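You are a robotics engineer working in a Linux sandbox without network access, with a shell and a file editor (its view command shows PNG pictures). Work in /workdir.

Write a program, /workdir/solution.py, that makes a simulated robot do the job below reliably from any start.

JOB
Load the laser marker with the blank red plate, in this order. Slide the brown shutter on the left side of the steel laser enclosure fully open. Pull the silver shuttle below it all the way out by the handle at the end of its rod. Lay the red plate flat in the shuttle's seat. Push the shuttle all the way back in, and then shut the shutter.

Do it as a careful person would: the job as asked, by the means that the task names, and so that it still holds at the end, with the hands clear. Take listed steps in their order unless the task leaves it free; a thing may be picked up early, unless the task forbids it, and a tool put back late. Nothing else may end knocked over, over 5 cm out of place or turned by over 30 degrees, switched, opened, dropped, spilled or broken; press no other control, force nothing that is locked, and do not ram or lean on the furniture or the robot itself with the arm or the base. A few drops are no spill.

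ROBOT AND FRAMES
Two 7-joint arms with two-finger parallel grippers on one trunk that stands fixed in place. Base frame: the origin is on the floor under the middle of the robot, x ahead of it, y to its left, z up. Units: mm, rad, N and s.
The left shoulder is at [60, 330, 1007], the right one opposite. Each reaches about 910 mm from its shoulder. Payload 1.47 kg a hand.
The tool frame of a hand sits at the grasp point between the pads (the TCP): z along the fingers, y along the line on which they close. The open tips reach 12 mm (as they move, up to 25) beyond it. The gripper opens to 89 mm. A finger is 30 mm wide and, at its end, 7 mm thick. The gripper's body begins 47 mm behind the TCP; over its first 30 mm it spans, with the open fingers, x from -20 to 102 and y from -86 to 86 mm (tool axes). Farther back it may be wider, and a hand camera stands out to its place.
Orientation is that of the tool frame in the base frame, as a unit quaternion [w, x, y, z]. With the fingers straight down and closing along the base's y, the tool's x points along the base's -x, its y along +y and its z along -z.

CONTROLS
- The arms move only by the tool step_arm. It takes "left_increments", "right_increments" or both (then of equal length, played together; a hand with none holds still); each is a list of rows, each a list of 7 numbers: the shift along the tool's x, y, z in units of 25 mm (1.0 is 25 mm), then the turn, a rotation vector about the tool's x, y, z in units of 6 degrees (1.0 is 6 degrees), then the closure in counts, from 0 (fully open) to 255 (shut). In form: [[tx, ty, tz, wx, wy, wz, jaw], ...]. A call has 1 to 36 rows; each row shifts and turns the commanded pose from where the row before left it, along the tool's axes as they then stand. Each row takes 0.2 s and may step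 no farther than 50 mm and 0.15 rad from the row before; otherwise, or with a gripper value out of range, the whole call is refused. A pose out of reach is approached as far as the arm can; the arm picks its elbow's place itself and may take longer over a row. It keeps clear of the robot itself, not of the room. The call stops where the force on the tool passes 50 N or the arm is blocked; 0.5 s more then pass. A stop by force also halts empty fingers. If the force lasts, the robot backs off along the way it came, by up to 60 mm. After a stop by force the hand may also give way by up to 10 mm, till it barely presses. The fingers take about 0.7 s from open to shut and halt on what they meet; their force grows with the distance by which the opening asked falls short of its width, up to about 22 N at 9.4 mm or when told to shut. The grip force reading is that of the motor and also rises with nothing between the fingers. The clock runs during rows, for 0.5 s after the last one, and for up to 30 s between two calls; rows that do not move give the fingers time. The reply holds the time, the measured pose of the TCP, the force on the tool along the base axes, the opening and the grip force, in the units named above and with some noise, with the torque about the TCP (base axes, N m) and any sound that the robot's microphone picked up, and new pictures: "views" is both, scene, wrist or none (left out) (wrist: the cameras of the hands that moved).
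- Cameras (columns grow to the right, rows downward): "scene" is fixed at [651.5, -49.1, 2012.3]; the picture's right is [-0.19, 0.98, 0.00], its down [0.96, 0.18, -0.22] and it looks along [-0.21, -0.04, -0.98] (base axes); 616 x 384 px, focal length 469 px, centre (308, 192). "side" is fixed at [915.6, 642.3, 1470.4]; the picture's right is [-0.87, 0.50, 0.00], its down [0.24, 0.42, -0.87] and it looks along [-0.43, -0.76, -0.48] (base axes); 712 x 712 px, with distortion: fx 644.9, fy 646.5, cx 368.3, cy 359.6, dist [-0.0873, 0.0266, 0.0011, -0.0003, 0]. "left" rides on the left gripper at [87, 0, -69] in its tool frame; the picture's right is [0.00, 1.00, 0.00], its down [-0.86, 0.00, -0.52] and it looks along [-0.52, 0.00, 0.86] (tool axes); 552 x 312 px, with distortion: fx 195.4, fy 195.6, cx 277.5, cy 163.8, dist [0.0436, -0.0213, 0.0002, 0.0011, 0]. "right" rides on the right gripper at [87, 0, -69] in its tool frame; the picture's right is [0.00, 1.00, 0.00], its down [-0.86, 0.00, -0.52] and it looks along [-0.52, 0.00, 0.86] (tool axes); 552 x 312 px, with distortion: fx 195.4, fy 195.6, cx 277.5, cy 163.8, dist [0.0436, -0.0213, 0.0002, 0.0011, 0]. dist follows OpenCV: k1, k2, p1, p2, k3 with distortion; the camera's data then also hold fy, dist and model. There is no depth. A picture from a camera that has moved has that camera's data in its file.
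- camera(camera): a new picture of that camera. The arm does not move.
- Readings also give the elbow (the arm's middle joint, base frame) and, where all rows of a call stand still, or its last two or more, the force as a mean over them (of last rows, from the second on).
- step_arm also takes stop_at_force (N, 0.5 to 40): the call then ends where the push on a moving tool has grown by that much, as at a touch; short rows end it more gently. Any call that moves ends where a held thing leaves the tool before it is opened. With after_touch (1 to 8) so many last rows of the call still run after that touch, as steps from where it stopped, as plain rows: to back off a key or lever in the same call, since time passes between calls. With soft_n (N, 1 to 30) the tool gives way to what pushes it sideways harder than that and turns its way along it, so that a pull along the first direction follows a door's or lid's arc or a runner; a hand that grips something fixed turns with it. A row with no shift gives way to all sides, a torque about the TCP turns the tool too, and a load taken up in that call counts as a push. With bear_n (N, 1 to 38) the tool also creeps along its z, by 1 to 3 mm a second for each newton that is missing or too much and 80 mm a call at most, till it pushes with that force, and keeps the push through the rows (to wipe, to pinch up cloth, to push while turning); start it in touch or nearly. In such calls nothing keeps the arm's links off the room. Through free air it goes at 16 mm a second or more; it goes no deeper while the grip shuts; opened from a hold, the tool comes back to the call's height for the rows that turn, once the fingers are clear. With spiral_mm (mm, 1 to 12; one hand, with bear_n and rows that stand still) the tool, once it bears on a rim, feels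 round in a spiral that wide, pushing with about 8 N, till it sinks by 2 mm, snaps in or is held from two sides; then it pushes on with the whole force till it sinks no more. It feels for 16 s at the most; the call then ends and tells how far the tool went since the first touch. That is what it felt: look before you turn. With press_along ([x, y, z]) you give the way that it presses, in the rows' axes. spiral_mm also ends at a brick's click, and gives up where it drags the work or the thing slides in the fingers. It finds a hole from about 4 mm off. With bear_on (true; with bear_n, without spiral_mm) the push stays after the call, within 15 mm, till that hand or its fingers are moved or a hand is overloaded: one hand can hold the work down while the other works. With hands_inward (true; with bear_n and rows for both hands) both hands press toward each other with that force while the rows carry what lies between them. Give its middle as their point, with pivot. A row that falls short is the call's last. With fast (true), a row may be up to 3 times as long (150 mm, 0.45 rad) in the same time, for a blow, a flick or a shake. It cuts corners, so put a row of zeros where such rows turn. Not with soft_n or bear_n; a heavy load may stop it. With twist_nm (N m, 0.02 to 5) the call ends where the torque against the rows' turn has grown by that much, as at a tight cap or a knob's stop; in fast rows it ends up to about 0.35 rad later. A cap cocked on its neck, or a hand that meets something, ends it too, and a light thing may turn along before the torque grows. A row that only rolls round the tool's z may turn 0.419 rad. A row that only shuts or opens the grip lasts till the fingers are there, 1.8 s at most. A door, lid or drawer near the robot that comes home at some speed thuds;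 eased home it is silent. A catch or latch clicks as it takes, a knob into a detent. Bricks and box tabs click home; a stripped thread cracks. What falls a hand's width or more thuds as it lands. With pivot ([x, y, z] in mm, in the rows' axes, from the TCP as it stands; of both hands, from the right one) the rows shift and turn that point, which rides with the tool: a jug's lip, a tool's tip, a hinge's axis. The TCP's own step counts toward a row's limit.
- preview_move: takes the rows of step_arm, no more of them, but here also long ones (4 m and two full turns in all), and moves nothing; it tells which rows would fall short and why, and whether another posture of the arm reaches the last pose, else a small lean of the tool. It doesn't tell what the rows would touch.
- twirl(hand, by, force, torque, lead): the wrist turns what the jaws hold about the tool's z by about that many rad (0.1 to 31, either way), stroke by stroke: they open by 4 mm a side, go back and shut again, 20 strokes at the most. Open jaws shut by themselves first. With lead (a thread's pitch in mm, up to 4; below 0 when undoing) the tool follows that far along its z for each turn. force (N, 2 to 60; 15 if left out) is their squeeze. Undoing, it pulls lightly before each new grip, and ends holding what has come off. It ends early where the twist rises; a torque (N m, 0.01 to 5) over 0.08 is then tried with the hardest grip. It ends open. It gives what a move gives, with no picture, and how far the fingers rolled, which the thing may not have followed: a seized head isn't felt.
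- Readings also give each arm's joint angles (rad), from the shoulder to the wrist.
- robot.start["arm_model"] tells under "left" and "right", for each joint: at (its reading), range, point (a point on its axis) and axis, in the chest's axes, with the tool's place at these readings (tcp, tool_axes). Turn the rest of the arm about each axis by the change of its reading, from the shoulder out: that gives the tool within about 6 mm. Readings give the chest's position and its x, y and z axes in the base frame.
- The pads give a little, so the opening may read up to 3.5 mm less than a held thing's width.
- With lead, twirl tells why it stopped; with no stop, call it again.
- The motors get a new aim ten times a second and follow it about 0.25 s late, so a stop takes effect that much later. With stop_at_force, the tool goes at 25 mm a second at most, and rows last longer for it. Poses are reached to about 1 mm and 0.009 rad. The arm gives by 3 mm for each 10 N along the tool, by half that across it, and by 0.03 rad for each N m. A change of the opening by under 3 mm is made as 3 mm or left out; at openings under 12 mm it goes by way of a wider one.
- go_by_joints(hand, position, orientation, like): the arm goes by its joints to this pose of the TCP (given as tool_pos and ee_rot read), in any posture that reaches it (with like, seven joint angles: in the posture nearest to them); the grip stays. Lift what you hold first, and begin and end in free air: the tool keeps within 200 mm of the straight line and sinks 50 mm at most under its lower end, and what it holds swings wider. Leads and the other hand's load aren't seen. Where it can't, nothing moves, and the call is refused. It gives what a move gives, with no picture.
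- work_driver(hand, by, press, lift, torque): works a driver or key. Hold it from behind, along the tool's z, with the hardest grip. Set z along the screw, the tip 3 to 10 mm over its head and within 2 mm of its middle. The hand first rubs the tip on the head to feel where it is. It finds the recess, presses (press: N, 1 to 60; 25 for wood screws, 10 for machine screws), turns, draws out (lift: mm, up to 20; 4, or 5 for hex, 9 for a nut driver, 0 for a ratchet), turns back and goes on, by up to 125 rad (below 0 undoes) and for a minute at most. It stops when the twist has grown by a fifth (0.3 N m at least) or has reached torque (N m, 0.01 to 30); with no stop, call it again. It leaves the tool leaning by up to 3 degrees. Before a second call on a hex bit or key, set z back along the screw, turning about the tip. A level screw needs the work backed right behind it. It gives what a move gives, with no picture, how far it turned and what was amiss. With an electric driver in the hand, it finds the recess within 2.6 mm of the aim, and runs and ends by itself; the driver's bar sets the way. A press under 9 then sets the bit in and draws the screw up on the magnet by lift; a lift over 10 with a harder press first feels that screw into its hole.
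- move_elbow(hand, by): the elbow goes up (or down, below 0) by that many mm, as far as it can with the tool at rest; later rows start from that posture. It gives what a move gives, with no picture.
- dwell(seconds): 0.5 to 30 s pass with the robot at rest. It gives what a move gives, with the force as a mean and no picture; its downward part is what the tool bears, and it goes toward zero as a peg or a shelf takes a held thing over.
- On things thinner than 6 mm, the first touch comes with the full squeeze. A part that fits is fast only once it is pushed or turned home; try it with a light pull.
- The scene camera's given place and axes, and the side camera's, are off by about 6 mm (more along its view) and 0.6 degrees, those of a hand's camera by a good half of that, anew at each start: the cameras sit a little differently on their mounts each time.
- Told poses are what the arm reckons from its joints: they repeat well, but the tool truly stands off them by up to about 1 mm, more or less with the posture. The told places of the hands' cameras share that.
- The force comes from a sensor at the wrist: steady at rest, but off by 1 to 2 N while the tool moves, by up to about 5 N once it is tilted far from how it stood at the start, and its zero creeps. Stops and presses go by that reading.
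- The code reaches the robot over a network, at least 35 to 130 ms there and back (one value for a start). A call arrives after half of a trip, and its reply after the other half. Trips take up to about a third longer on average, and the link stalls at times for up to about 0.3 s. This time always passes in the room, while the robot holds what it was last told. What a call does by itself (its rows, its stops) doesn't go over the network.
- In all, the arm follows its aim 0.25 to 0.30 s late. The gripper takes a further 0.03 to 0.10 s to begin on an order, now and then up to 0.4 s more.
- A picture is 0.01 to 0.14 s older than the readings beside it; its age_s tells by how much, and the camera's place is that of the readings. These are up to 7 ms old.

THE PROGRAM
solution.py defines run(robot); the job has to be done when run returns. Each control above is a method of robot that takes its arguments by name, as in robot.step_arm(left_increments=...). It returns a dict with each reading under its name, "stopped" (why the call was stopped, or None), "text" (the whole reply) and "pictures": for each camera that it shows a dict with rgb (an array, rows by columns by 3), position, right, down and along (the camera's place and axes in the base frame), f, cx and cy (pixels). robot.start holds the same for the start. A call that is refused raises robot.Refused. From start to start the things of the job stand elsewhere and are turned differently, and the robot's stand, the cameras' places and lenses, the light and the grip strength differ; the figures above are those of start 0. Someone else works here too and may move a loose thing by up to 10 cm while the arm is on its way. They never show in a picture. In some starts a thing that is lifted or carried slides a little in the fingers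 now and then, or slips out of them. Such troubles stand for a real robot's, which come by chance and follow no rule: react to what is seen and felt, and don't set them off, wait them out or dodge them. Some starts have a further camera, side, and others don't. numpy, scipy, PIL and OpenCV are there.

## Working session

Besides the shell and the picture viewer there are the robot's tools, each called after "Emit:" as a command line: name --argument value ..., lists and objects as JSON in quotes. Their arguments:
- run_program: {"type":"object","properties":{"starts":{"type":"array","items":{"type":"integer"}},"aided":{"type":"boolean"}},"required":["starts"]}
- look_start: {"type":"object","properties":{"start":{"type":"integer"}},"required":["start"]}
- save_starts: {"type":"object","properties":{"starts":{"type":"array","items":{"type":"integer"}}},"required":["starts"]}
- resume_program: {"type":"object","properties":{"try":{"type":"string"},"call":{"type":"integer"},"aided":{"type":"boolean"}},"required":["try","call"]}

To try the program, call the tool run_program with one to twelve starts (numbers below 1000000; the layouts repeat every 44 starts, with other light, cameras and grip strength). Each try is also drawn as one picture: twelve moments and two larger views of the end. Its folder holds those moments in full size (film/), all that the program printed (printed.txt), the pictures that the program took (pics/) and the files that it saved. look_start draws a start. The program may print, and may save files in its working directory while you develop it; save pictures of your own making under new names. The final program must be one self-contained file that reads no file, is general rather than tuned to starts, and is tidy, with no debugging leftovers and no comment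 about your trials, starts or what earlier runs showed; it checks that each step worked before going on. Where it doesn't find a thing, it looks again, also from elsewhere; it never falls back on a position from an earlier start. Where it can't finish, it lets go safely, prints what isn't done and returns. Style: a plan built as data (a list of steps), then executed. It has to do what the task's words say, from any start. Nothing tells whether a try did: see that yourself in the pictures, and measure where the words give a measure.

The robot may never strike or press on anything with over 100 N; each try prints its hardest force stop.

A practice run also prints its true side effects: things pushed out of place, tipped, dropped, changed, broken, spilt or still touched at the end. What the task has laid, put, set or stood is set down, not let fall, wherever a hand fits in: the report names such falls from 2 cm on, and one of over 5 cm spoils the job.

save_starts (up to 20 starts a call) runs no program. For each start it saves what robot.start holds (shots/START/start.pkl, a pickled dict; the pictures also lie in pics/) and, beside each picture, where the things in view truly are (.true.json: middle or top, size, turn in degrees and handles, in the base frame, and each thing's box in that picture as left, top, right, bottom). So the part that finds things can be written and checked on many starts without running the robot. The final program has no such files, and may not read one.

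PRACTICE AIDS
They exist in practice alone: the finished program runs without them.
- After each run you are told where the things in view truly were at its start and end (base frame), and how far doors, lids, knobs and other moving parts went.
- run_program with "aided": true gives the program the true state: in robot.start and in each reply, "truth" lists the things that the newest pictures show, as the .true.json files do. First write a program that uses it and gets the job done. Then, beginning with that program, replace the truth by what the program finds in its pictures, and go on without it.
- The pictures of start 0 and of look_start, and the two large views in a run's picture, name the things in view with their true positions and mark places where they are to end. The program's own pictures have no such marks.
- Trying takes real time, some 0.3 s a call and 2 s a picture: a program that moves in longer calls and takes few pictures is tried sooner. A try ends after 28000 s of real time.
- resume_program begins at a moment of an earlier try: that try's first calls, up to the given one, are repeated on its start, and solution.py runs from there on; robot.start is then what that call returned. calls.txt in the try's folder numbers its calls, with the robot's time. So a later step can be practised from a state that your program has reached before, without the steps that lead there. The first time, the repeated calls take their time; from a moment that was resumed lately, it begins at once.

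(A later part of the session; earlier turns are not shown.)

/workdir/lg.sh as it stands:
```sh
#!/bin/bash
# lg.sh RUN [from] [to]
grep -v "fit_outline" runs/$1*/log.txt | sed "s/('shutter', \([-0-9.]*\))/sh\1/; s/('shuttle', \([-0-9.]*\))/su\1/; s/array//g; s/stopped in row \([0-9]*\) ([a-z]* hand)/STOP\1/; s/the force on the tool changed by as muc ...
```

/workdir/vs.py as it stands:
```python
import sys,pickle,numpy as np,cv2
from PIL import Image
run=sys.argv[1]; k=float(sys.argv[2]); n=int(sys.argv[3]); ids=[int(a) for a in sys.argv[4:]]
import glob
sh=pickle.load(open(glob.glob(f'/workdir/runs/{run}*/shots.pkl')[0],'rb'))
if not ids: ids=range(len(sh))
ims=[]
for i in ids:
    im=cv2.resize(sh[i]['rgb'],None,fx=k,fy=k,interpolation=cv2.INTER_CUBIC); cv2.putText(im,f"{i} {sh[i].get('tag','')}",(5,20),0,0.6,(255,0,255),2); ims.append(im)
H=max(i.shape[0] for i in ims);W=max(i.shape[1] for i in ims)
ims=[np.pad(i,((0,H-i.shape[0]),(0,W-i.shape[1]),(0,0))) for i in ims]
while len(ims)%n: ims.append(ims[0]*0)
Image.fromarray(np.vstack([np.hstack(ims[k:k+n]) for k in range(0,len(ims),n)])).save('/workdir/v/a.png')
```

```bash
cd /workdir && W=200 ./lg.sh 024_start21 | sed 's/q \[[^]]*\]//' | grep -v "fit_plate None\|untwist\|park" | grep -A42 DROP; python3 t10.py 024
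```

```text
## DROP at row 21 of 26 [ -3. 15. 973.]
113.9 r grip<lay_plate<load_plate 2 [-14.5 33.6 992.7]  F [ 0. -0.3 -0.4] w 62.1 room 14/49 
115.6 r lay_plate<load_plate 2 [-14.5 33.6 992.7]  F [-0.1 -0.3 -0.1] w 0.0 room 8/49 
## the plate left the fingers
116.8 r grip<back_off 2 [-14.5 33.6 992.7]  F [-0.1 -0.4 -0.1] w 14.1 room 9/49 
119.0 r move<withdraw<back_off 6 [ -14.5 33.5 1033. ]  F [ 0. -0.2 -0.4] w 14.1 room 39/76 
121.3 r traverse<travel<examine 7 [ -46.8 52.2 1024.9]  F [ 0. -0.4 0.5] w 14.1 room 41/74 
122.9 r grip<examine<find_plate 2 [ -46.9 52.3 1024.1]  F [-0.2 -0.5 -0.1] w 88.8 room 49/73 
 pic 11 right see_plate<examine<find_plate [sh99.4, su150.0, ([-4.9, 16.0, 958.0], -63.0, 0), ([-73.0, 430.8, 901.0], -90.0, 0)]
 poses_from_corners [(([-1.2, 9. , 45.6]), ([ -1.8, 9.6, -63.3]))] 
 fit_plate (([ -3.7, 13.8, 958.5]), ([ -0.5, 1. , -62.8])) 
124.7 r grip<slide_plate<nudge_plate 2 [ -46.9 52.3 1024.1]  F [-0.2 -0.3 0. ] w 0.0 room 41/73 
126.9 r traverse<travel<come_down_on 7 [ -3. 21.7 1000.2]  F [ 0. 0. -0.3] w 0.0 room 19/49 
 pic 12 right see_plate<come_down_on<slide_plate [sh99.4, su150.0, ([-4.9, 16.0, 958.0], -63.0, 0), ([-73.0, 430.8, 901.0], -90.0, 0)]
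 poses_from_corners [(([-2.7, 18. , 48.5]), ([ 14.4, 17.7, 120.5]))] 
 fit_plate (([ -3.6, 15.3, 959.1]), ([ 0.4, -0.9, -62.7])) 
128.2 r move<come_down_on<slide_plate 1 [ -4.1 15.2 992.3]  F [-0.3 0.3 0. ] w 0.0 room 10/40 
 pic 13 right see_plate<come_down_on<slide_plate [sh99.4, su150.0, ([-4.9, 16.0, 958.0], -63.0, 0), ([-73.0, 430.8, 901.0], -90.0, 0)]
 poses_from_corners [(([-3.7, 13.7, 50.6]), ([ -3.3, 9.2, -63.4]))] 
 fit_plate (([ -3.6, 15.1, 958.9]), ([ -0.1, 0.3, -62.9])) 
129.3 r move<come_down_on<slide_plate 1 [ -4.1 15.5 992. ]  F [-0.2 0.2 0.1] w 0.0 room 9/39 
132.4 r feel<slide_plate<nudge_plate 17 [ -4. 15.1 983.9]  F [-0.1 -0.3 0.6] w 0.0 room 2/34 STOP12: 
135.2 r slide_plate<nudge_plate<load_plate 11 [ 2.3 -9.3 983.7]  F [-0. 0.8 3.5] w 0.0 room 1/22 
136.4 r move<slide_plate<nudge_plate 3 [ 2. -7.3 997.5]  F [ 0. -0.2 -0.1] w 0.0 room 2/35 
137.3 r move<slide_plate<nudge_plate 1 [ 2.2 -1.2 998.2]  F [ 0.3 -0.3 0. ] w 0.0 room 7/38 
138.9 r grip<view_seat<load_plate 2 [ 2.2 -1.4 998.3]  F [ 0.1 -0.3 0.3] w 66.3 room 7/38 
140.0 r move<view_seat<load_plate 2 [ -0.5 11.6 997.4]  F [ 0.1 -0.2 0.1] w 66.3 room 18/43 
 pic 14 right view_seat<load_plate [sh99.4, su149.8, ([0.1, -4.0, 958.0], -81.0, 0), ([-73.0, 430.8, 901.0], -90.0, 0)]
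 poses_from_corners [(([ 0.4, -1. , 51. ]), ([-15. , 2.8, -84.5]))] 
 fit_plate (([ 1.6, -5.1, 959.3]), ([ -0.2, -0.6, -80.9])) 
142.1 r grip<slide_plate<nudge_plate 2 [ -0.5 11.4 997.5]  F [0.2 0. 0.2] w 0.0 room 16/43 
143.4 r traverse<travel<come_down_on 3 [ -1.7 24.1 998.5]  F [-0.2 -0.2 -0.1] w 0.0 room 16/50 
 pic 15 right see_plate<come_down_on<slide_plate [sh99.4, su149.8, ([0.1, -4.0, 958.0], -81.0, 0), ([-73.0, 430.8, 901.0], -90.0, 0)]
 poses_from_corners [(([ 0.1, 4. , 51.2]), ([-18.8, -2.3, -81.9]))] 
 fit_plate (([ 1.8, -5. , 960.2]), ([ 1.7, -1.5, -80.6])) 
144.6 r move<come_down_on<slide_plate 1 [ -2.7 17.1 992.3]  F [ 0. -0.1 -0.1] w 0.0 room 10/42 
 pic 16 right see_plate<come_down_on<slide_plate [sh99.4, su149.8, ([0.1, -4.0, 958.0], -81.0, 0), ([-73.0, 430.8, 901.0], -90.0, 0)]
 poses_from_corners [(([ 1.2, -0.5, 49. ]), ([-14.5, 4.6, -82.1]))] 
 fit_plate (([ 1.5, -5.2, 959.6]), ([ 0.9, -0.7, -80.9])) 
145.8 r move<come_down_on<slide_plate 1 [ -2.4 16. 992.8]  F [ 0. -0.2 0. ] w 0.0 room 10/41 
148.9 r feel<slide_plate<nudge_plate 17 [ -2.6 16.6 984. ]  F [-0.3 -0. 0.5] w 0.0 room 1/34 STOP13: 
151.7 r slide_plate<nudge_plate<load_plate 11 [ 1.1 -10.7 982.5]  F [ 0.7 -0.6 2.3] w 0.0 room 0/20 
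152.9 r move<slide_plate<nudge_plate 3 [ 0.7 -8. 997.6]  F [ 0.1 0. -0.4] w 0.0 room 1/34 
024_start1/s | sh100 0.50 | seat [  1.51 -29.22 956.83] 90.2 conf 0.95 | plate [-0.98 -0.28 -0.7 ] max [56.01 25.38  1.56] | in 1.00 | sh0 1.07
024_start10/ | sh100 0.47 | seat [  1.38 -29.68 956.79] 90.2 conf 0.92 | plate [-0.15  0.63 -0.05] max [55.27 25.92  0.95] | in 1.00 | sh0 1.04
024_start12/ | sh100 0.48 | seat [  1.33 -29.75 957.07] 90.2 conf 0.94 | plate [-0.46 -0.01 -0.56] max [55.59 25.32  1.19] | in 1.00 | sh0 1.04
024_start13/ | sh100 0.48 | seat [  1.63 -29.31 956.79] 90.1 conf 0.94
024_start15/ | sh100 0.49 | seat [  1.26 -29.57 957.35] 90.1 conf 0.94 | plate [-0.47 -0.63 -0.73] max [55.51 25.71  1.28] | in 1.00 | sh0 1.08
024_start19/ | sh100 0.48 | seat [  1.54 -29.51 956.97] 90.2 conf 0.96 | plate [-0.28  0.16 -0.55] max [55.41 25.44  1.19] | in 1.00 | sh0 1.07
024_start2/s | sh100 0.50 | seat [  1.17 -29.83 956.37] 90.2 conf 0.90 | plate [0.05 0.31 0.04] max [55.13 25.48  0.85] | in 1.00 | sh0 1.09
024_start20/ | sh100 0.49 | seat [  1.3  -30.21 956.64] 90.2 conf 0.96 | plate [ 0.09 -0.26  0.14] max [55.5  26.18  0.88] | in 1.00 | sh0 1.08
024_start21/ | sh100 0.50 | seat [  1.55 -30.4  957.34] 90.1 conf 0.92 | None | plate [ 0.74 -0.6   1.26] max [56.76 27.95  2.99] | in 1.00 | sh0 1.08
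024_start28/ | sh100 0.48 | seat [  1.37 -29.15 957.28] 90.3 conf 0.93 | plate [-0.5   0.45  0.12] max [55.51 25.48  0.53] | in 1.00 | sh0 1.11
024_start29/ | sh100 0.49 | seat [  1.54 -30.04 957.14] 90.2 conf 0.95 | plate [-0.37  0.4  -0.5 ] max [55.5  25.68  1.03] | in 1.00 | sh0 1.08
024_start7/s | sh100 0.49 | seat [  1.42 -30.32 956.69] 90.2 conf 0.94 | plate [ 0.54 -0.28  1.66] max [55.52 25.29  3.69]
```

```bash
cd /workdir && W=200 ./lg.sh 024_start7 | sed 's/q \[[^]]*\]//' | grep -v "fit_plate None\|untwist\|park\|poses_from" | grep -A150 DROP | sed 's/, (\[[-0-9., ]*\], -90.0, 0)\]$//'
```

```text
## DROP at row 17 of 26 [-22. 46. 973.]
136.6 r grip<lay_plate<load_plate 2 [-38. 64.1 993.7]  F [ 0.4 -0.2 0.6] w 62.0 room 19/78 
138.4 r lay_plate<load_plate 2 [-38. 64.1 993.7]  F [ 0.2 -0.4 0.9] w 0.0 room 12/77 
## the plate left the fingers
139.7 r traverse<travel<examine 3 [ -12.2 36.6 1021.1]  F [ 0.3 -0.3 -0.3] w 0.0 room 39/77 
141.4 r grip<examine<find_plate 2 [ -12.3 36.4 1020.7]  F [-0.2 -0.3 -0.2] w 88.8 room 47/76 
 pic 14 right see_plate<examine<find_plate [sh99.4, su149.9, ([-38.4, 49.8, 940.0], 113.0, 49)
 fit_plate (([-38.1, 49.9, 940.4]), ([ 48.4, 0.1, -67.2])) 
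 pick right (1, 0, 32) (([-38.1, 49.9, 940.4]), ([ 48.4, 0.1, -67.2])) blue (([-48., 433., 903.]), ([ 0., 0., 90.]))
142.9 r grip<pick_plate<pick_plate 2 [ -12.3 36.4 1020.7]  F [-0.2 -0.3 -0.3] w 66.8 room 43/76 
150.6 r traverse<travel<come_down_on 35 [ -37.1 35.6 1026.3]  F [-0.3 0.6 0.4] w 66.8 room 47/154 
152.0 r traverse<travel<come_down_on 3 [-35.9 51.6 994. ]  F [-0.2 -0. 0.7] w 66.8 room 19/129 
 pic 15 right see_plate<come_down_on<pick_plate [sh99.4, su149.9, ([-38.4, 49.8, 940.0], 113.0, 49)
 fit_plate (([-39.3, 50.3, 937.3]), ([ 48.5, 0.6, -68. ])) 
 fit_plate (([-39.3, 50.4, 937.5]), ([ 48.5, 0.7, -68. ])) 
153.5 r move<come_down_on<pick_plate 2 [-37. 44.6 983.5]  F [ 0.1 -0.2 1.1] w 66.8 room 7/118 
 pic 16 right see_plate<come_down_on<pick_plate [sh99.4, su149.9, ([-38.4, 49.8, 940.0], 113.0, 49)
 fit_plate (([-39.6, 50.4, 937.6]), ([ 48.7, 0.6, -67.7])) 
154.7 r move<come_down_on<pick_plate 1 [-37.2 44.4 983.2]  F [-0.6 0.1 0.3] w 66.8 room 7/119 
157.0 r feel<pick_plate<pick_plate 16 [-36.9 44.8 977.7]  F [ 0.2 -0.1 0.9] w 66.8 room 2/115 STOP8: 
157.8 r move<pick_plate<pick_plate 1 [-37.3 44.5 979. ]  F [-0.1 -0.2 0.5] w 66.8 room 4/116 
159.9 r grip<pick_plate<pick_plate 2 [-45.6 45.4 982.5]  F [-27.5 0.06 11.5 ] w 23.2 room 2/122 
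## the fingers missed the plate
162.1 r grip<back_off 2 [-44.6 45.3 981.7]  F [-0.3 -0. 0.5] w 38.0 room 3/121 
164.4 r move<withdraw<back_off 6 [ -49.4 72. 1005.7]  F [ 0. -0.3 0.6] w 38.0 room 27/150 
167.1 r traverse<travel<examine 10 [ -99.2 47.6 1089.6]  F [ 0.4 -0.1 0.7] w 38.0 room 20/99 
168.5 r grip<examine<find_plate 2 [ -99.2 47.7 1089.7]  F [ 0.2 -0.2 0.7] w 88.8 room 20/99 
 pic 17 right see_plate<examine<find_plate [sh99.4, su149.7, ([-36.4, 50.8, 940.0], 111.0, 48)
 fit_plate (([-27.3, 60.3, 918.5]), ([ 46.9, 2.6, -67.6])) 
172.2 r traverse<travel<examine 13 [-100.7 75.3 1033.5]  F [-0. 0.7 0.3] w 88.8 room 69/90 
174.8 r traverse<travel<examine 4 [ -66.9 57. 1009. ]  F [0.3 0.2 0.2] w 88.8 room 40/65 
175.8 r grip<examine<find_plate 2 [ -67.2 57. 1009.1]  F [0.2 0. 0.7] w 88.8 room 40/65 
 pic 18 right see_plate<examine<find_plate [sh99.4, su149.7, ([-36.4, 50.8, 940.0], 111.0, 48)
 fit_plate (([-37.1, 50.6, 937.3]), ([ 48.4, 0.6, -68.8])) 
180.1 r traverse<travel<examine 16 [ -39.8 72.8 1029.8]  F [ 0.6 -0.3 1.1] w 88.8 room 52/106 
181.1 r grip<examine<find_plate 2 [ -40. 73.2 1029.5]  F [0.4 0. 0.7] w 88.8 room 52/107 
 pic 19 right see_plate<examine<find_plate [sh99.4, su149.7, ([-36.4, 50.8, 940.0], 111.0, 48)
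 fit_plate (([-36.7, 51.6, 941.6]), ([-49.8, -3.9, 112.1])) 
 pick right (-1, 0, 32) (([-36.7, 51.6, 941.6]), ([-49.8, -3.9, 112.1])) blue (([-47., 430., 903.]), ([ 0., 0., 90.]))
182.8 r grip<pick_plate<pick_plate 2 [ -40. 73.2 1029.5]  F [ 0.2 -0.3 0.6] w 66.0 room 49/107 
189.1 r traverse<travel<come_down_on 28 [ -43. 54.6 1030.9]  F [0.2 0.1 0. ] w 66.0 room 52/168 
190.4 r traverse<travel<come_down_on 3 [-36.7 54.7 995.9]  F [ 0.1 -0.1 0.9] w 66.0 room 19/136 
 pic 20 right see_plate<come_down_on<pick_plate [sh99.4, su149.7, ([-36.4, 50.8, 940.0], 111.0, 48)
 fit_plate (([-37. , 51.2, 937.3]), ([ 47.9, 1.1, -69. ])) 
192.0 r move<come_down_on<pick_plate 2 [-35. 44.8 982.2]  F [ 0. -0.1 0.3] w 66.0 room 6/118 
 pic 21 right see_plate<come_down_on<pick_plate [sh99.4, su149.7, ([-36.4, 50.8, 940.0], 111.0, 48)
 fit_plate (([-36.9, 51.8, 937.4]), ([ 48.2, 1. , -69. ])) 
193.2 r move<come_down_on<pick_plate 1 [-35.7 45.5 982.4]  F [-0.2 -0.2 0.1] w 66.0 room 6/119 
195.2 r feel<pick_plate<pick_plate 16 [-35.2 45.8 977.7]  F [ 0.3 -0.1 1.2] w 66.0 room 2/114 STOP7: 
196.0 r move<pick_plate<pick_plate 1 [-35.3 45.9 978.6]  F [ 0.1 -0.2 0.2] w 66.0 room 3/116 
197.4 r grip<pick_plate<pick_plate 2 [-35.1 45.9 978.9]  F [-0.1 0.3 0.4] w 0.0 room -4/115 
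## the fingers missed the plate
198.7 r grip<back_off 2 [-35.2 46.3 979.5]  F [0.09 1.2 1.4 ] w 14.0 room -1/115 
201.4 r move<withdraw<back_off 7 [-64.8 86.9 999.2]  F [-0.1 0.1 0.6] w 14.0 room 35/160 
204.2 r traverse<travel<examine 10 [ -96.4 49.8 1088.5]  F [0.3 0.3 0.7] w 14.0 room 21/94 
207.0 r grip<examine<find_plate 2 [ -96.3 50.3 1088.9]  F [-0.1 -0.2 0.8] w 88.8 room 22/104 
 pic 22 right see_plate<examine<find_plate [sh99.4, su143.5, ([-41.3, 45.7, 938.0], 109.0, 46)
 fit_plate (([-34.8, 52.8, 921.2]), ([ 44.9, 1.8, -71. ])) 
211.2 r traverse<travel<examine 15 [ -80. 51.2 1061.4]  F [ 0.5 -0.1 0. ] w 88.8 room 44/94 
213.6 r traverse<travel<examine 3 [ -76. 49.2 1008. ]  F [0.4 0.1 0.3] w 88.8 room 38/61 
214.6 r grip<examine<find_plate 2 [ -76. 49.2 1008. ]  F [0.5 0.1 0. ] w 88.8 room 37/60 
 pic 23 right see_plate<examine<find_plate [sh99.4, su143.5, ([-41.3, 45.7, 938.0], 109.0, 46)
 fit_plate (([-41.7, 45.9, 936.3]), ([ 46. , 0.4, -71.7])) 
 pick right (1, 0, 32) (([-41.7, 45.9, 936.3]), ([ 46. , 0.4, -71.7])) blue (([-47., 428., 903.]), ([ 0., 0., 90.]))
216.4 r grip<pick_plate<pick_plate 2 [ -75.9 49.2 1008. ]  F [0.7 0.1 0.4] w 66.0 room 34/60 
219.9 r traverse<travel<come_down_on 14 [-39.3 46.9 990.2]  F [-0.5 -0.2 0.3] w 66.0 room 15/126 
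 pic 24 right see_plate<come_down_on<pick_plate [sh99.4, su143.5, ([-41.3, 45.7, 938.0], 109.0, 46)
 fit_plate (([-41.7, 46.7, 935.3]), ([ 45.7, 0.2, -71.7])) 
 fit_plate (([-41.7, 46.7, 935.5]), ([ 45.8, 0.2, -71.8])) 
222.4 r move<come_down_on<pick_plate 2 [-39.4 39. 980.5]  F [-0.1 0.1 0.5] w 66.0 room 4/115 
 pic 25 right see_plate<come_down_on<pick_plate [sh99.4, su143.5, ([-41.3, 45.7, 938.0], 109.0, 46)
 fit_plate (([-41.7, 46.8, 935.9]), ([ 45.7, 0.7, -71.7])) 
223.7 r move<come_down_on<pick_plate 1 [-39.4 39.3 980.5]  F [0.2 0.2 0.5] w 66.0 room 5/117 
225.3 r feel<pick_plate<pick_plate 16 [-39.5 39.4 977.9]  F [-0.1 0.2 1.2] w 66.0 room 2/115 STOP5: 
226.1 r move<pick_plate<pick_plate 1 [-39.4 39.5 979.2]  F [ 0.1 -0.1 0.3] w 66.0 room 4/116 
227.8 r grip<pick_plate<pick_plate 2 [-39.5 39.2 979.3]  F [0.1 0.6 0.9] w 0.0 room -4/116 
## the fingers missed the plate
229.0 r grip<back_off 2 [-39.5 39.5 979.7]  F [0.3 0.5 1.5] w 14.0 room -4/116 
231.8 r move<withdraw<back_off 7 [ -46.7 89.1 1000.8]  F [ 0.2 -0.2 0.6] w 14.0 room 22/151 
234.5 r traverse<travel<examine 10 [-102.8 45.6 1089.9]  F [0.2 0. 0.8] w 14.0 room 20/99 
236.2 r grip<examine<find_plate 2 [-102.7 45.7 1089.7]  F [ 0.3 -0.4 0.4] w 88.8 room 20/99 
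 pic 26 right see_plate<examine<find_plate [sh99.4, su138.8, ([-42.3, 43.7, 937.0], 108.0, 43)
 fit_plate (([-33.8, 53. , 915.1]), ([ 41.6, 2.6, -70.5])) 
238.4 r traverse<travel<examine 5 [ -42.5 69.3 1107.1]  F [-0.1 -0. 0.7] w 88.8 room 47/106 
241.4 r traverse<travel<examine 12 [ -28.4 46.2 1034.7]  F [-0.3 0.1 0.5] w 88.8 room 36/78 
243.6 r grip<examine<find_plate 2 [ -28.4 46.3 1035. ]  F [0.5 0. 1. ] w 88.8 room 36/78 
 pic 27 right see_plate<examine<find_plate [sh99.4, su138.8, ([-42.3, 43.7, 937.0], 108.0, 43)
 fit_plate (([-44.7, 44.2, 930. ]), ([ 43. , -0.6, -71.8])) 
247.9 r traverse<travel<examine 16 [ -54.4 71.7 1030.7]  F [-0.1 0.1 0.3] w 88.8 room 55/109 
248.9 r grip<examine<find_plate 2 [ -54.3 71.7 1030.5]  F [ 0.2 -0.2 0.5] w 88.8 room 54/110 
 pic 28 right see_plate<examine<find_plate [sh99.4, su138.8, ([-42.3, 43.7, 937.0], 108.0, 43)
 fit_plate (([-42.5, 45.1, 937.9]), ([ 46. , 3.5, -71.3])) 
 pick right (1, 0, 32) (([-42.5, 45.1, 937.9]), ([ 46. , 3.5, -71.3])) blue (([-47., 430., 903.]), ([ 0., 0., 90.]))
250.4 r grip<pick_plate<pick_plate 2 [ -54.3 71.7 1030.5]  F [ 0.3 -0.1 0.5] w 66.0 room 51/110 
256.7 r traverse<travel<come_down_on 28 [ -47.5 44.9 1025.9]  F [0.2 0. 0.5] w 66.0 room 50/167 
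257.9 r traverse<travel<come_down_on 3 [-42.3 44.2 990.9]  F [ 0.7 -0.4 1. ] w 66.0 room 14/134 
 pic 29 right see_plate<come_down_on<pick_plate [sh99.4, su138.8, ([-42.3, 43.7, 937.0], 108.0, 43)
 fit_plate (([-42.4, 45.1, 934.7]), ([ 43.4, -0. , -72. ])) 
## the plate lies 4 mm from where it was expected
 handover_spot (([-140., 210., 903.]), ([ 0., 0., -60.])) cpu 0.4
 pick right (1, 0, 55) (([-42.4, 45.1, 934.7]), ([ 43.4, -0. , -72. ])) blue (([-47., 430., 903.]), ([ 0., 0., 90.]))
259.9 r grip<pick_plate<pick_plate 2 [-41.9 45. 991. ]  F [-0.1 -0.2 0.4] w 66.0 room 14/134 
260.9 r traverse<travel<come_down_on 2 [ -33.9 28.7 1004. ]  F [-0.2 -0.2 1. ] w 66.0 room 23/136 
 pic 30 right see_plate<come_down_on<pick_plate [sh99.4, su138.8, ([-42.3, 43.7, 937.0], 108.0, 43)
 fit_plate (([-42.6, 45.3, 933.7]), ([ 43.7, 0.5, -71.9])) 
 fit_plate (([-42.6, 45.2, 934.4]), ([ 43.9, 0.6, -72.1])) 
## the plate is not where it was
263.9 r traverse<travel<examine 9 [-107. 49.1 1089.8]  F [0.5 0.3 0.4] w 66.0 room 26/101 
265.3 r grip<examine<find_plate 2 [-107.1 48.5 1089.7]  F [-0.1 -0.1 0.5] w 88.8 room 24/100 
 pic 31 right see_plate<examine<find_plate [sh99.4, su138.8, ([-42.3, 43.7, 937.0], 108.0, 43)
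 fit_plate (([-34.6, 51.7, 918.7]), ([ 42.1, 1.8, -70.8])) 
269.2 r traverse<travel<examine 13 [ -68.7 65.9 1056.9]  F [0.1 0.3 0.5] w 88.8 room 60/97 
271.9 r traverse<travel<examine 4 [ -27.2 45.9 1035.6]  F [ 0. -0.1 0.9] w 88.8 room 35/78 
272.9 r grip<examine<find_plate 2 [ -27.5 46.3 1035.9]  F [0.1 0.1 0.5] w 88.8 room 35/78 
 pic 32 right see_plate<examine<find_plate [sh99.4, su138.8, ([-42.3, 43.7, 937.0], 108.0, 43)
 fit_plate (([-45.3, 44.2, 929. ]), ([ 42.8, -0.7, -71.9])) 
277.2 r traverse<travel<examine 16 [ -54.8 72.1 1030.3]  F [ 0.5 -0.1 0.9] w 88.8 room 53/110 
278.2 r grip<examine<find_plate 2 [ -54.6 72.1 1030.5]  F [0.3 0. 0.7] w 88.8 room 53/110 
 pic 33 right see_plate<examine<find_plate [sh99.4, su138.8, ([-42.3, 43.7, 937.0], 108.0, 43)
 fit_plate (([-41. , 45.6, 938.1]), ([-45. , 13.2, 108.5])) 
 fit_plate (([-42.4, 44.7, 937.7]), ([-45.6, -2.6, 108.7])) 
 pick right (-1, 0, 32) (([-42.4, 44.7, 937.7]), ([-45.6, -2.6, 108.7])) blue (([-47.3, 428.9, 903. ]), ([ 0. , 0. , 91.4]))
279.8 r grip<pick_plate<pick_plate 2 [ -54.7 72.1 1030.5]  F [0.4 0. 0.6] w 66.0 room 50/110 
286.1 r traverse<travel<come_down_on 28 [ -46.4 44.7 1027. ]  F [-0.2 -0.3 0.3] w 66.0 room 51/166 
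287.4 r traverse<travel<come_down_on 3 [-40.9 44.6 991. ]  F [-0. 0.1 0.7] w 66.0 room 15/133 
 pic 34 right see_plate<come_down_on<pick_plate [sh99.4, su138.8, ([-42.3, 43.7, 937.0], 108.0, 43)
 fit_plate (([-42.5, 44.9, 934.5]), ([ 43.4, -0. , -72. ])) 
## the plate lies 4 mm from where it was expected
 handover_spot (([-140., 210., 903.]), ([ 0., 0., -60.])) cpu 0.4
 pick right (-1, 0, 55) (([-42.5, 44.9, 934.5]), ([-43.4, 0. , 108. ])) blue (([-47.3, 428.9, 903. ]), ([ 0. , 0. , 91.4]))
289.3 r grip<pick_plate<pick_plate 2 [-40.7 44.6 991.8]  F [0.1 0.1 0.8] w 66.0 room 15/132 
290.3 r traverse<travel<come_down_on 2 [ -34.9 28.3 1004.2]  F [0.4 0.2 0. ] w 66.0 room 24/138 
 pic 35 right see_plate<come_down_on<pick_plate [sh99.4, su138.8, ([-42.3, 43.7, 937.0], 108.0, 43)
 fit_plate (([-42.7, 45.3, 933.5]), ([ 43.5, 0. , -72.1])) 
 fit_plate (([-42.7, 45.2, 934.1]), ([-43.6, -0.2, 107.8])) 
291.9 r move<come_down_on<pick_plate 2 [-34.7 20.6 995.7]  F [-0. 0.4 0.3] w 66.0 room 16/130 
 pic 36 right see_plate<come_down_on<pick_plate [sh99.4, su138.8, ([-42.3, 43.7, 937.0], 108.0, 43)
 fit_plate (([-42.9, 45.7, 934.2]), ([ 43.9, 0.5, -72.2])) 
 fit_plate (([-42.9, 45.6, 934.7]), ([-44. , -0.6, 107.7])) 
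293.1 r move<come_down_on<pick_plate 1 [-35. 21.1 995.8]  F [-0.1 0.2 -0.3] w 66.0 room 16/129 
296.9 r feel<pick_plate<pick_plate 16 [-34.6 21.7 980.1]  F [-0.2 -0.1 0.5] w 66.0 room 1/115 
297.8 r move<pick_plate<pick_plate 1 [-34.7 21.6 985.6]  F [0.2 0. 0.4] w 66.0 room 5/119 
299.5 r grip<pick_plate<pick_plate 2 [-34.8 21.6 985.4]  F [-0.1 -0. 0.7] w 50.0 room 3/119 
300.9 r move<pick_plate<pick_plate 4 [-34.7 21.5 995. ]  F [-0.2 -0. 0.6] w 50.0 room 0/129 
304.9 r move<withdraw<pick_plate 11 [ -35.1 102. 1008.3]  F [-0.1 0.2 -0.5] w 50.0 room 5/158 
 pic 37 right see_held_plate<pick_plate<pick_plate [sh99.4, su138.8, ([-42.7, 123.7, 960.0], 108.0, 43)
 fit_plate (([-52.9, 0.9, 18.2]), ([ 0.5, 0.4, -0.3])) 
 handover_spot (([-140., 210., 903.]), ([ 0., 0., -60.])) cpu 0.4
307.8 r traverse<travel<put_plate_aside 9 [-127.1 159.3 961.1]  F [ 0.3 0.5 -0.6] w 50.0 room 37/139 
 pic 38 right see_held_plate<put_plate_aside<bring_plate_near [sh99.4, su139.5, ([-152.1, 203.2, 942.0], 120.0, 1)
 fit_plate (([-52.2, 1.2, 17.2]), ([ 0.1, -0.1, -0.3])) 
```

```bash
cd /workdir && for d in runs/0{0,1,2}*; do [ -f $d/log.txt ] || continue; grep -v "fit_\|poses_from\|handover\|untwist" $d/log.txt | awk -v d=${d#runs/} '/grip<pick_plate/{g=$0} /DROP/{drop=1} /left the fingers/{ if(!drop){ print d; print "    " substr(g,1,70); print "    " substr(p2,1,90); print "    " substr(p1,1,90); want=1 } drop=0 } want&&/pic /&&/\(\[/{print "    " substr($0,1,170); want=0} /^[0-9]/{p2=p1; p1=$0}'; done | sed 's/q \[.*//' | head -150
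```

```text
011_start16
    131.1 r grip<pick_plate<pick_plate 2 [110.  240.9 926.2] 
    132.4 r move<pick_plate<pick_plate 4 [110.2 242.6 935.4] 
    134.6 r move<withdraw<pick_plate 6 [ 95.5 233.5 968.9] 
      pic 18 right see_plate<examine<find_plate [('shutter', -0.0), ('shuttle', 0.0), ([123.5, 257.8, 901.0], -142.0, 0), ([-3.4, 370.8, 901.0], -90.0, 0)]
011_start3
    134.2 r grip<pick_plate<pick_plate 2 [-88.6 270.4 922.6] 
    137.8 r move<withdraw<pick_plate 6 [-104.9  259.9  968.3] 
    139.4 r travel<lay_plate<load_plate 14 [-96.3 208.2 985.9] 
      pic 15 right see_plate<examine<find_plate [('shutter', 99.4), ('shuttle', 150.0), ([-97.0, 202.6, 901.0], 59.0, 0), ([-93.6, 431.6, 901.0], -90.0, 0)]
011_start4
    141.5 r grip<pick_plate<pick_plate 2 [ 59.5 309.9 923. ] 
    148.1 r travel<lay_plate<load_plate 9 [  84.   193.2 1015.4] 
    149.7 r travel<lay_plate<load_plate 9 [  61.3  143.6 1028.3] 
      pic 15 right see_plate<examine<find_plate [('shutter', 99.4), ('shuttle', 150.0), ([71.0, 147.6, 901.0], -87.0, 0)]
011_start4
    221.8 r grip<pick_plate<pick_plate 2 [ 58.4 231.  923.2] 
    230.8 r travel<lay_plate<load_plate 14 [  70.9   70.9 1048.2] 
    232.2 r travel<lay_plate<load_plate 8 [  31.4   41.8 1023.5] 
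      pic 24 right see_plate<examine<find_plate [('shutter', 99.4), ('shuttle', 150.0), ([105.6, 43.8, 919.0], -48.0, 53)]
014_start16
    96.5 l grip<pick_plate<pick_plate 2 [143.6 254.1 926.5] 
    97.8 l move<pick_plate<pick_plate 3 [143.5 254.5 934.7] 
    99.8 l move<withdraw<pick_plate 5 [128.  259.1 964.4] 
      pic 11 left see_plate<examine<find_plate [('shutter', -0.0), ('shuttle', 0.0), ([139.3, 225.4, 901.0], -76.0, 0), ([-2.5, 370.6, 901.0], -90.0, 0)]
014_start6
    92.2 l grip<pick_plate<pick_plate 2 [122.5 332.4 926.1] 
    95.9 l move<withdraw<pick_plate 5 [106.6 337.2 964.2] 
    99.9 l traverse<travel<put_plate_aside 16 [-102.8  252.1  973.1] 
      pic 12 left see_plate<examine<find_plate [('shutter', -0.0), ('shuttle', 0.0), ([-71.4, 235.9, 901.0], -87.0, 0), ([-40.1, 431.0, 901.0], -90.0, 0)]
015_start10
    98.7 r grip<pick_plate<pick_plate 2 [-54.  246.4 923.2] 
    99.9 r move<pick_plate<pick_plate 3 [-53.8 246.4 930.6] 
    102.1 r move<withdraw<pick_plate 5 [-67.8 237.9 960.6] 
      pic 10 right see_plate<examine<find_plate [('shutter', 99.4), ('shuttle', 150.0), ([-48.8, 243.5, 901.0], 11.0, 0), ([-1.6, 542.6, 901.0], -90.0, 0)]
015_start12
    102.8 r grip<pick_plate<pick_plate 2 [-67.5 383.9 923.1] 
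    106.4 r move<withdraw<pick_plate 5 [-80.3 373.5 961.4] 
    108.0 r traverse<travel<lay_plate 14 [-87.9 321.6 959.7] 
      pic 11 right see_plate<examine<find_plate [('shutter', 99.4), ('shuttle', 150.0), ([-92.8, 327.1, 901.0], -110.0, 0), ([-4.0, 507.7, 901.0], -90.0, 0)]
015_start12
    131.2 r grip<pick_plate<pick_plate 2 [-103.1  296.6  923.3] 
    134.6 r move<withdraw<pick_plate 5 [-117.6  288.   960.7] 
    136.7 r traverse<travel<lay_plate 7 [-116.6  224.   966.1] 
      pic 15 right see_plate<examine<find_plate [('shutter', 99.4), ('shuttle', 150.0), ([-106.4, 283.0, 901.0], -110.0, 0), ([-4.0, 507.7, 901.0], -90.0, 0)]
015_start12
    159.9 r grip<pick_plate<pick_plate 2 [-98.3 302.  923. ] 
    163.3 r move<withdraw<pick_plate 5 [-111.3  292.7  960.7] 
    166.0 r traverse<travel<lay_plate 10 [-109.5  160.6  956. ] 
      pic 19 right see_plate<examine<find_plate [('shutter', 99.4), ('shuttle', 150.0), ([-111.6, 167.0, 901.0], -94.0, 0), ([-4.0, 507.7, 901.0], -90.0, 0)]
015_start15
    101.5 r grip<pick_plate<pick_plate 2 [-18.6 338.7 923.7] 
    102.6 r move<pick_plate<pick_plate 3 [-18.9 337.  930.6] 
    104.3 r move<withdraw<pick_plate 5 [-31.4 330.  958.2] 
      pic 9 right see_plate<examine<find_plate [('shutter', 99.4), ('shuttle', 150.0), ([-9.2, 319.2, 901.0], -40.0, 0), ([103.9, 429.2, 901.0], -90.0, 0)]
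015_start15
    119.4 r grip<pick_plate<pick_plate 2 [-25.4 335.  923.7] 
    122.5 r move<withdraw<pick_plate 5 [-39.1 325.7 961. ] 
    123.2 r traverse<travel<lay_plate 13 [-39.4 324.4 961.3] 
      pic 13 right see_plate<examine<find_plate [('shutter', 99.4), ('shuttle', 150.0), ([-25.2, 313.2, 901.0], -42.0, 0), ([103.9, 429.2, 901.0], -90.0, 0)]
015_start19
    102.5 r grip<pick_plate<pick_plate 2 [-80.2 305.9 923.2] 
    106.4 r move<withdraw<pick_plate 5 [-94.4 297.5 960.4] 
    108.1 r traverse<travel<lay_plate 10 [-102.5  228.7  958.4] 
      pic 10 right see_plate<examine<find_plate [('shutter', 99.4), ('shuttle', 150.0), ([-99.2, 222.6, 901.0], -65.0, 0), ([165.3, 431.3, 901.0], -90.0, 0)]
015_start21
    134.7 r grip<pick_plate<pick_plate 2 [  1.3  48.5 979.4] 
    135.9 r move<pick_plate<pick_plate 3 [  1.6  47.8 986.1] 
    138.7 r move<withdraw<pick_plate 11 [-36.9  87.4 996.8] 
      pic 14 right see_plate<examine<find_plate [('shutter', 99.4), ('shuttle', 150.0), ([-40.0, 42.0, 907.0], -89.0, 16), ([-72.8, 431.0, 901.0], -90.0, 0)]
020_start14
    146.9 r grip<pick_plate<pick_plate 2 [-186.   238.8  923.2] 
    150.2 r move<withdraw<pick_plate 5 [-200.4  231.8  960.9] 
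    152.3 r traverse<travel<lay_plate 7 [-128.3  171.2  955.7] 
      pic 17 right see_plate<examine<find_plate [('shutter', 99.4), ('shuttle', 150.0), ([-127.2, 166.7, 901.0], 133.0, 0), ([-0.7, 493.9, 901.0], -90.0, 0)]
024_start10
    173.1 r grip<pick_plate<pick_plate 2 [-107.7  228.4  923. ] 
    174.3 r move<pick_plate<pick_plate 3 [-108.6  228.2  931.2] 
    175.6 r move<withdraw<pick_plate 5 [-117.   221.8  949.2] 
      pic 20 right see_plate<examine<find_plate [('shutter', 99.4), ('shuttle', 150.0), ([-102.7, 207.4, 901.0], -60.0, 0), ([-1.3, 542.6, 901.0], -90.0, 0)]
024_start10
    190.7 r grip<pick_plate<pick_plate 2 [-111.8  226.2  923.3] 
    191.9 r move<pick_plate<pick_plate 3 [-112.2  225.7  930.6] 
    193.3 r move<withdraw<pick_plate 5 [-121.8  219.6  952.4] 
      pic 23 right see_plate<examine<find_plate [('shutter', 99.4), ('shuttle', 150.0), ([-107.7, 205.4, 901.0], -61.0, 0), ([-1.3, 542.6, 901.0], -90.0, 0)]
024_start28
    132.6 r grip<pick_plate<pick_plate 2 [-108.8  229.4  921.9] 
    135.9 r move<withdraw<pick_plate 5 [-123.8  223.   960.5] 
    137.9 r traverse<travel<lay_plate 5 [-127.9  171.3  955.1] 
      pic 15 right see_plate<examine<find_plate [('shutter', 99.4), ('shuttle', 150.0), ([-115.7, 163.2, 901.0], 128.0, 0), ([-1.9, 353.3, 901.0], -90.0, 0)]
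024_start7
    104.9 r grip<pick_plate<pick_plate 2 [ 71.4 306.4 923.1] 
    106.2 r move<pick_plate<pick_plate 3 [ 70.7 306.2 930.6] 
    108.3 r move<withdraw<pick_plate 5 [ 56.6 299.7 960.8] 
      pic 9 right see_plate<examine<find_plate [('shutter', 99.4), ('shuttle', 150.0), ([37.4, 296.1, 901.0], 13.0, 0), ([-49.2, 430.7, 901.0], -90.0, 0)]
024_start7
    333.6 r grip<pick_plate<pick_plate 2 [-149.8  228.5  923. ] 
    334.8 r move<pick_plate<pick_plate 3 [-149.7  228.3  931.3] 
    336.3 r move<withdraw<pick_plate 5 [-160.7  221.9  954.4] 
      pic 42 right see_plate<examine<find_plate [('shutter', 99.4), ('shuttle', 139.5), ([-146.1, 207.2, 901.0], 120.0, 0), ([-49.2, 430.7, 901.0], -90.0, 0)]
```

```bash
cd /workdir && W=200 ./lg.sh 024_start13 | sed 's/q \[[^]]*\]//' | grep -v "untwist\|park\|poses_from" | grep -A48 DROP | sed 's/, (\[[-0-9., ]*\], -90.0, 0)\]$//'; python3 vs.py 024_start13 1.5 2 11 12 13 14
```

```text
## DROP at row 12 of 26 [-53. 83. 972.]
107.4 r grip<lay_plate<load_plate 2 [-69.1 100.7 993. ]  F [-0.3 -0.2 -0.1] w 62.0 room 17/98 
108.8 r lay_plate<load_plate 2 [-69.1 100.7 993. ]  F [-0.2 -0.1 0. ] w 0.0 room 13/98 
## the plate left the fingers
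110.1 r traverse<travel<examine 3 [ -81.7 112.6 1030.2]  F [-0.1 -0.2 -0.1] w 0.0 room 62/123 
111.7 r grip<examine<find_plate 2 [ -81.8 112.6 1030.3]  F [-0.1 -0.1 -0.1] w 88.9 room 35/123 
 pic 11 right see_plate<examine<find_plate [sh99.4, su149.8, ([-60.9, 72.0, 906.0], 121.0, 13)
 fit_plate (([-58.9, 70.5, 903.9]), ([ 0. , -0. , 120.9])) 
 handover_spot (([-100., 170., 903.]), ([ 0., 0., 120.])) cpu 0.3
 pick right (1, 0, 55) (([-58.5, 70.2, 903. ]), ([ 0. , 0. , 120.9])) blue (([-71., 422., 903.]), ([ 0., 0., 90.]))
113.5 r grip<pick_plate<pick_plate 2 [ -81.8 112.6 1030.3]  F [ 0. -0.2 -0.1] w 66.0 room 37/123 
114.9 r traverse<travel<come_down_on 4 [-101.5 110.7 960.6]  F [-0.3 -0.1 0.2] w 66.0 room 24/93 
 pic 12 right see_plate<come_down_on<pick_plate [sh99.4, su149.8, ([-60.9, 72.0, 906.0], 121.0, 13)
 fit_plate (([-57.7, 69.9, 905.1]), ([ 0., -0., 121.])) 
117.1 r move<come_down_on<pick_plate 3 [-85.2 115.8 931.2]  F [-0.2 -0.3 0.2] w 66.0 room 6/83 
 pic 13 right see_plate<come_down_on<pick_plate [sh99.4, su149.8, ([-60.9, 72.0, 906.0], 121.0, 13)
 fit_plate None 
 fit_plate None 
 fit_plate (([-59.7, 70.3, 906.3]), ([ -0.9, 12.5, -59.1])) 
118.4 r move<come_down_on<pick_plate 2 [-91.2 115. 935.6]  F [-0.3 -0.2 -0.1] w 66.0 room 9/54 
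 pic 14 right see_plate<come_down_on<pick_plate [sh99.4, su149.8, ([-60.9, 72.0, 906.0], 121.0, 13)
 fit_plate (([-59.1, 71.3, 908. ]), ([ 0. , -0. , 120.9])) 
119.7 r move<come_down_on<pick_plate 2 [-84.7 116. 932.3]  F [-0.3 -0.1 0. ] w 66.0 room 6/84 
 pic 15 right see_plate<come_down_on<pick_plate [sh99.4, su149.8, ([-60.9, 72.0, 906.0], 121.0, 13)
 fit_plate None 
 fit_plate None 
 fit_plate (([-59.5, 70.2, 906.2]), ([ -0.9, 12.3, -59. ])) 
121.0 r move<come_down_on<pick_plate 2 [-91.7 114.5 935.3]  F [-0.2 -0.2 0.2] w 66.0 room 8/53 
## the plate lies 8 mm from where it was expected
123.3 r move<withdraw<back_off 6 [-98. 110. 974.2]  F [-0.3 -0.1 0. ] w 66.0 room 37/69 
 pick right (1, 0, 32) (([-59.5, 70.2, 906.2]), ([ 0.9, -12.3, 121. ])) blue (([-71., 422., 903.]), ([ 0., 0., 90.]))
124.4 r grip<pick_plate<pick_plate 2 [-98. 110. 973.9]  F [-0.2 -0.2 0. ] w 66.0 room 37/68 
125.5 r traverse<travel<come_down_on 2 [-94.5 89.1 965.2]  F [-0.2 -0.2 0. ] w 66.0 room 37/50 
 pic 16 right see_plate<come_down_on<pick_plate [sh99.4, su149.8, ([-60.9, 72.0, 906.0], 121.0, 13)
 fit_plate (([-60.1, 72.1, 909.3]), ([ 0.1, -0. , 120.9])) 
## the plate lies 7 mm from where it was expected
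 handover_spot (([-100., 170., 903.]), ([ 0., 0., 120.])) cpu 0.3
 pick right (1, 0, 55) (([-57. , 69.5, 903. ]), ([ 0. , 0. , 120.9])) blue (([-71., 422., 903.]), ([ 0., 0., 90.]))
127.1 r grip<pick_plate<pick_plate 2 [-94.5 89.3 965.2]  F [-0.2 -0.1 0. ] w 66.0 room 37/50 
128.3 r traverse<travel<come_down_on 3 [-100.1 110.3 960.7]  F [-0.4 0.1 -0.1] w 66.0 room 24/92 
 pic 17 right see_plate<come_down_on<pick_plate [sh99.4, su149.8, ([-60.9, 72.0, 906.0], 121.0, 13)
 fit_plate (([-58. , 70.1, 905.8]), ([ 0., -0., 121.])) 
130.6 r move<come_down_on<pick_plate 3 [-85. 115.3 930.7]  F [-0.4 -0.2 0. ] w 66.0 room 6/84 
 pic 18 right see_plate<come_down_on<pick_plate [sh99.4, su149.8, ([-60.9, 72.0, 906.0], 121.0, 13)
 fit_plate None 
 fit_plate None 
 fit_plate (([-59.5, 70.2, 906.4]), ([ -0.9, 12.4, -59. ])) 
131.9 r move<come_down_on<pick_plate 2 [-91.3 114.4 934.2]  F [ 0.1 -0.3 0.1] w 66.0 room 7/53 
 pic 19 right see_plate<come_down_on<pick_plate [sh99.4, su149.8, ([-60.9, 72.0, 906.0], 121.0, 13)
```

View /workdir/v/a.png

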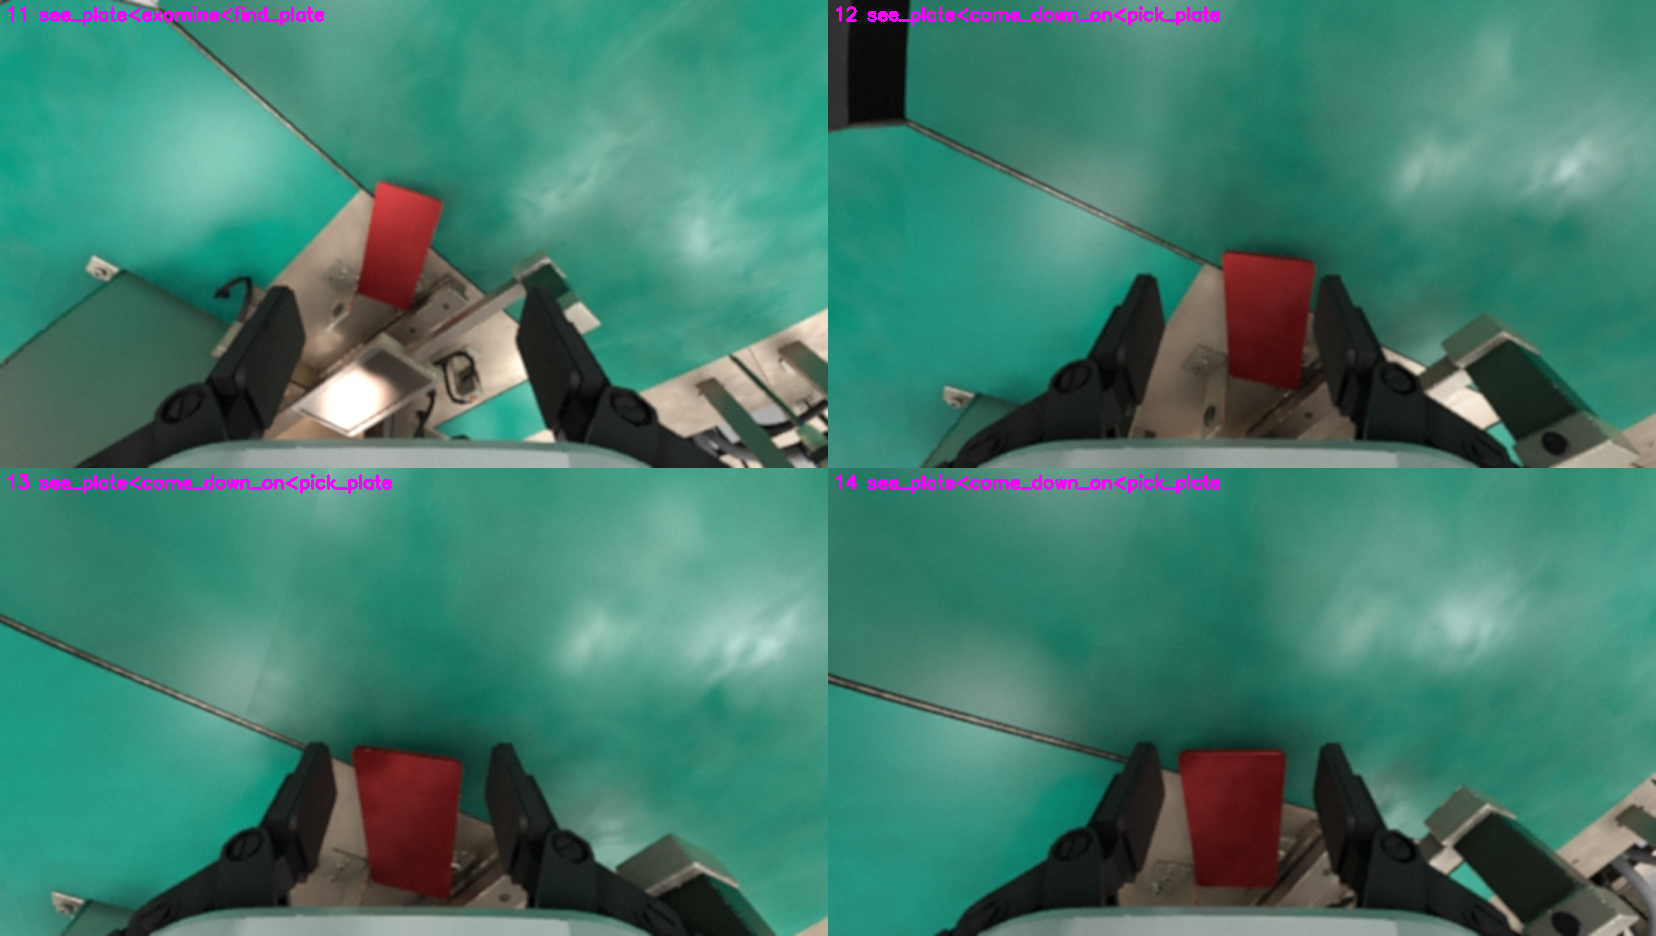

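```bash
cd /workdir && cat > sm.sh <<'EOF'
#!/bin/bash
# sm.sh RUN : short story of a run
for d in runs/$1*; do echo "=== $d"; grep -E "^##|^    +(pick|rake|nudge)|pic |slide_to_stop<slide_shuttle" $d/log.txt | sed "s/('shutter', \([-0-9.]*\)), //; s/('shuttle', \([-0-9.]*\))/su\1/; s/array//g; s/, (\[[-0-9., ]*\], -90.0, 0)\]$//; s/ blue .*//; s/  */ /g" | awk -v from="${2:-DROP}" '$0~from{on=1} /push the shuttle all the way in$/{on=0} on{ if($1=="pic"){ i=index($0,"[su"); s=substr($0,i); if(i>0 && s!=last && $0!~/see_held/){print "      truth " s; last=s} } else print substr($0,1,150) }'; done
EOF
chmod +x sm.sh; for s in 2 10 15 19 29; do ./sm.sh 024_start$s/ 2>/dev/null | head -40; done
```

```text
=== runs/024_start2/calls.txt
=== runs/024_start2/film
=== runs/024_start2/film.png
=== runs/024_start2/log.txt
=== runs/024_start2/pics
=== runs/024_start2/printed.txt
=== runs/024_start2/shots.pkl
=== runs/024_start2/solution.py
=== runs/024_start10/calls.txt
=== runs/024_start10/film
=== runs/024_start10/film.png
=== runs/024_start10/log.txt
=== runs/024_start10/pics
=== runs/024_start10/printed.txt
=== runs/024_start10/shots.pkl
=== runs/024_start10/solution.py
=== runs/024_start15/calls.txt
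=== runs/024_start15/film
=== runs/024_start15/film.png
=== runs/024_start15/log.txt
=== runs/024_start15/pics
=== runs/024_start15/printed.txt
=== runs/024_start15/shots.pkl
=== runs/024_start15/solution.py
=== runs/024_start19/calls.txt
=== runs/024_start19/film
=== runs/024_start19/film.png
=== runs/024_start19/log.txt
=== runs/024_start19/pics
=== runs/024_start19/printed.txt
=== runs/024_start19/shots.pkl
=== runs/024_start19/solution.py
=== runs/024_start29/calls.txt
=== runs/024_start29/film
=== runs/024_start29/film.png
=== runs/024_start29/log.txt
=== runs/024_start29/pics
=== runs/024_start29/printed.txt
=== runs/024_start29/shots.pkl
=== runs/024_start29/solution.py
```

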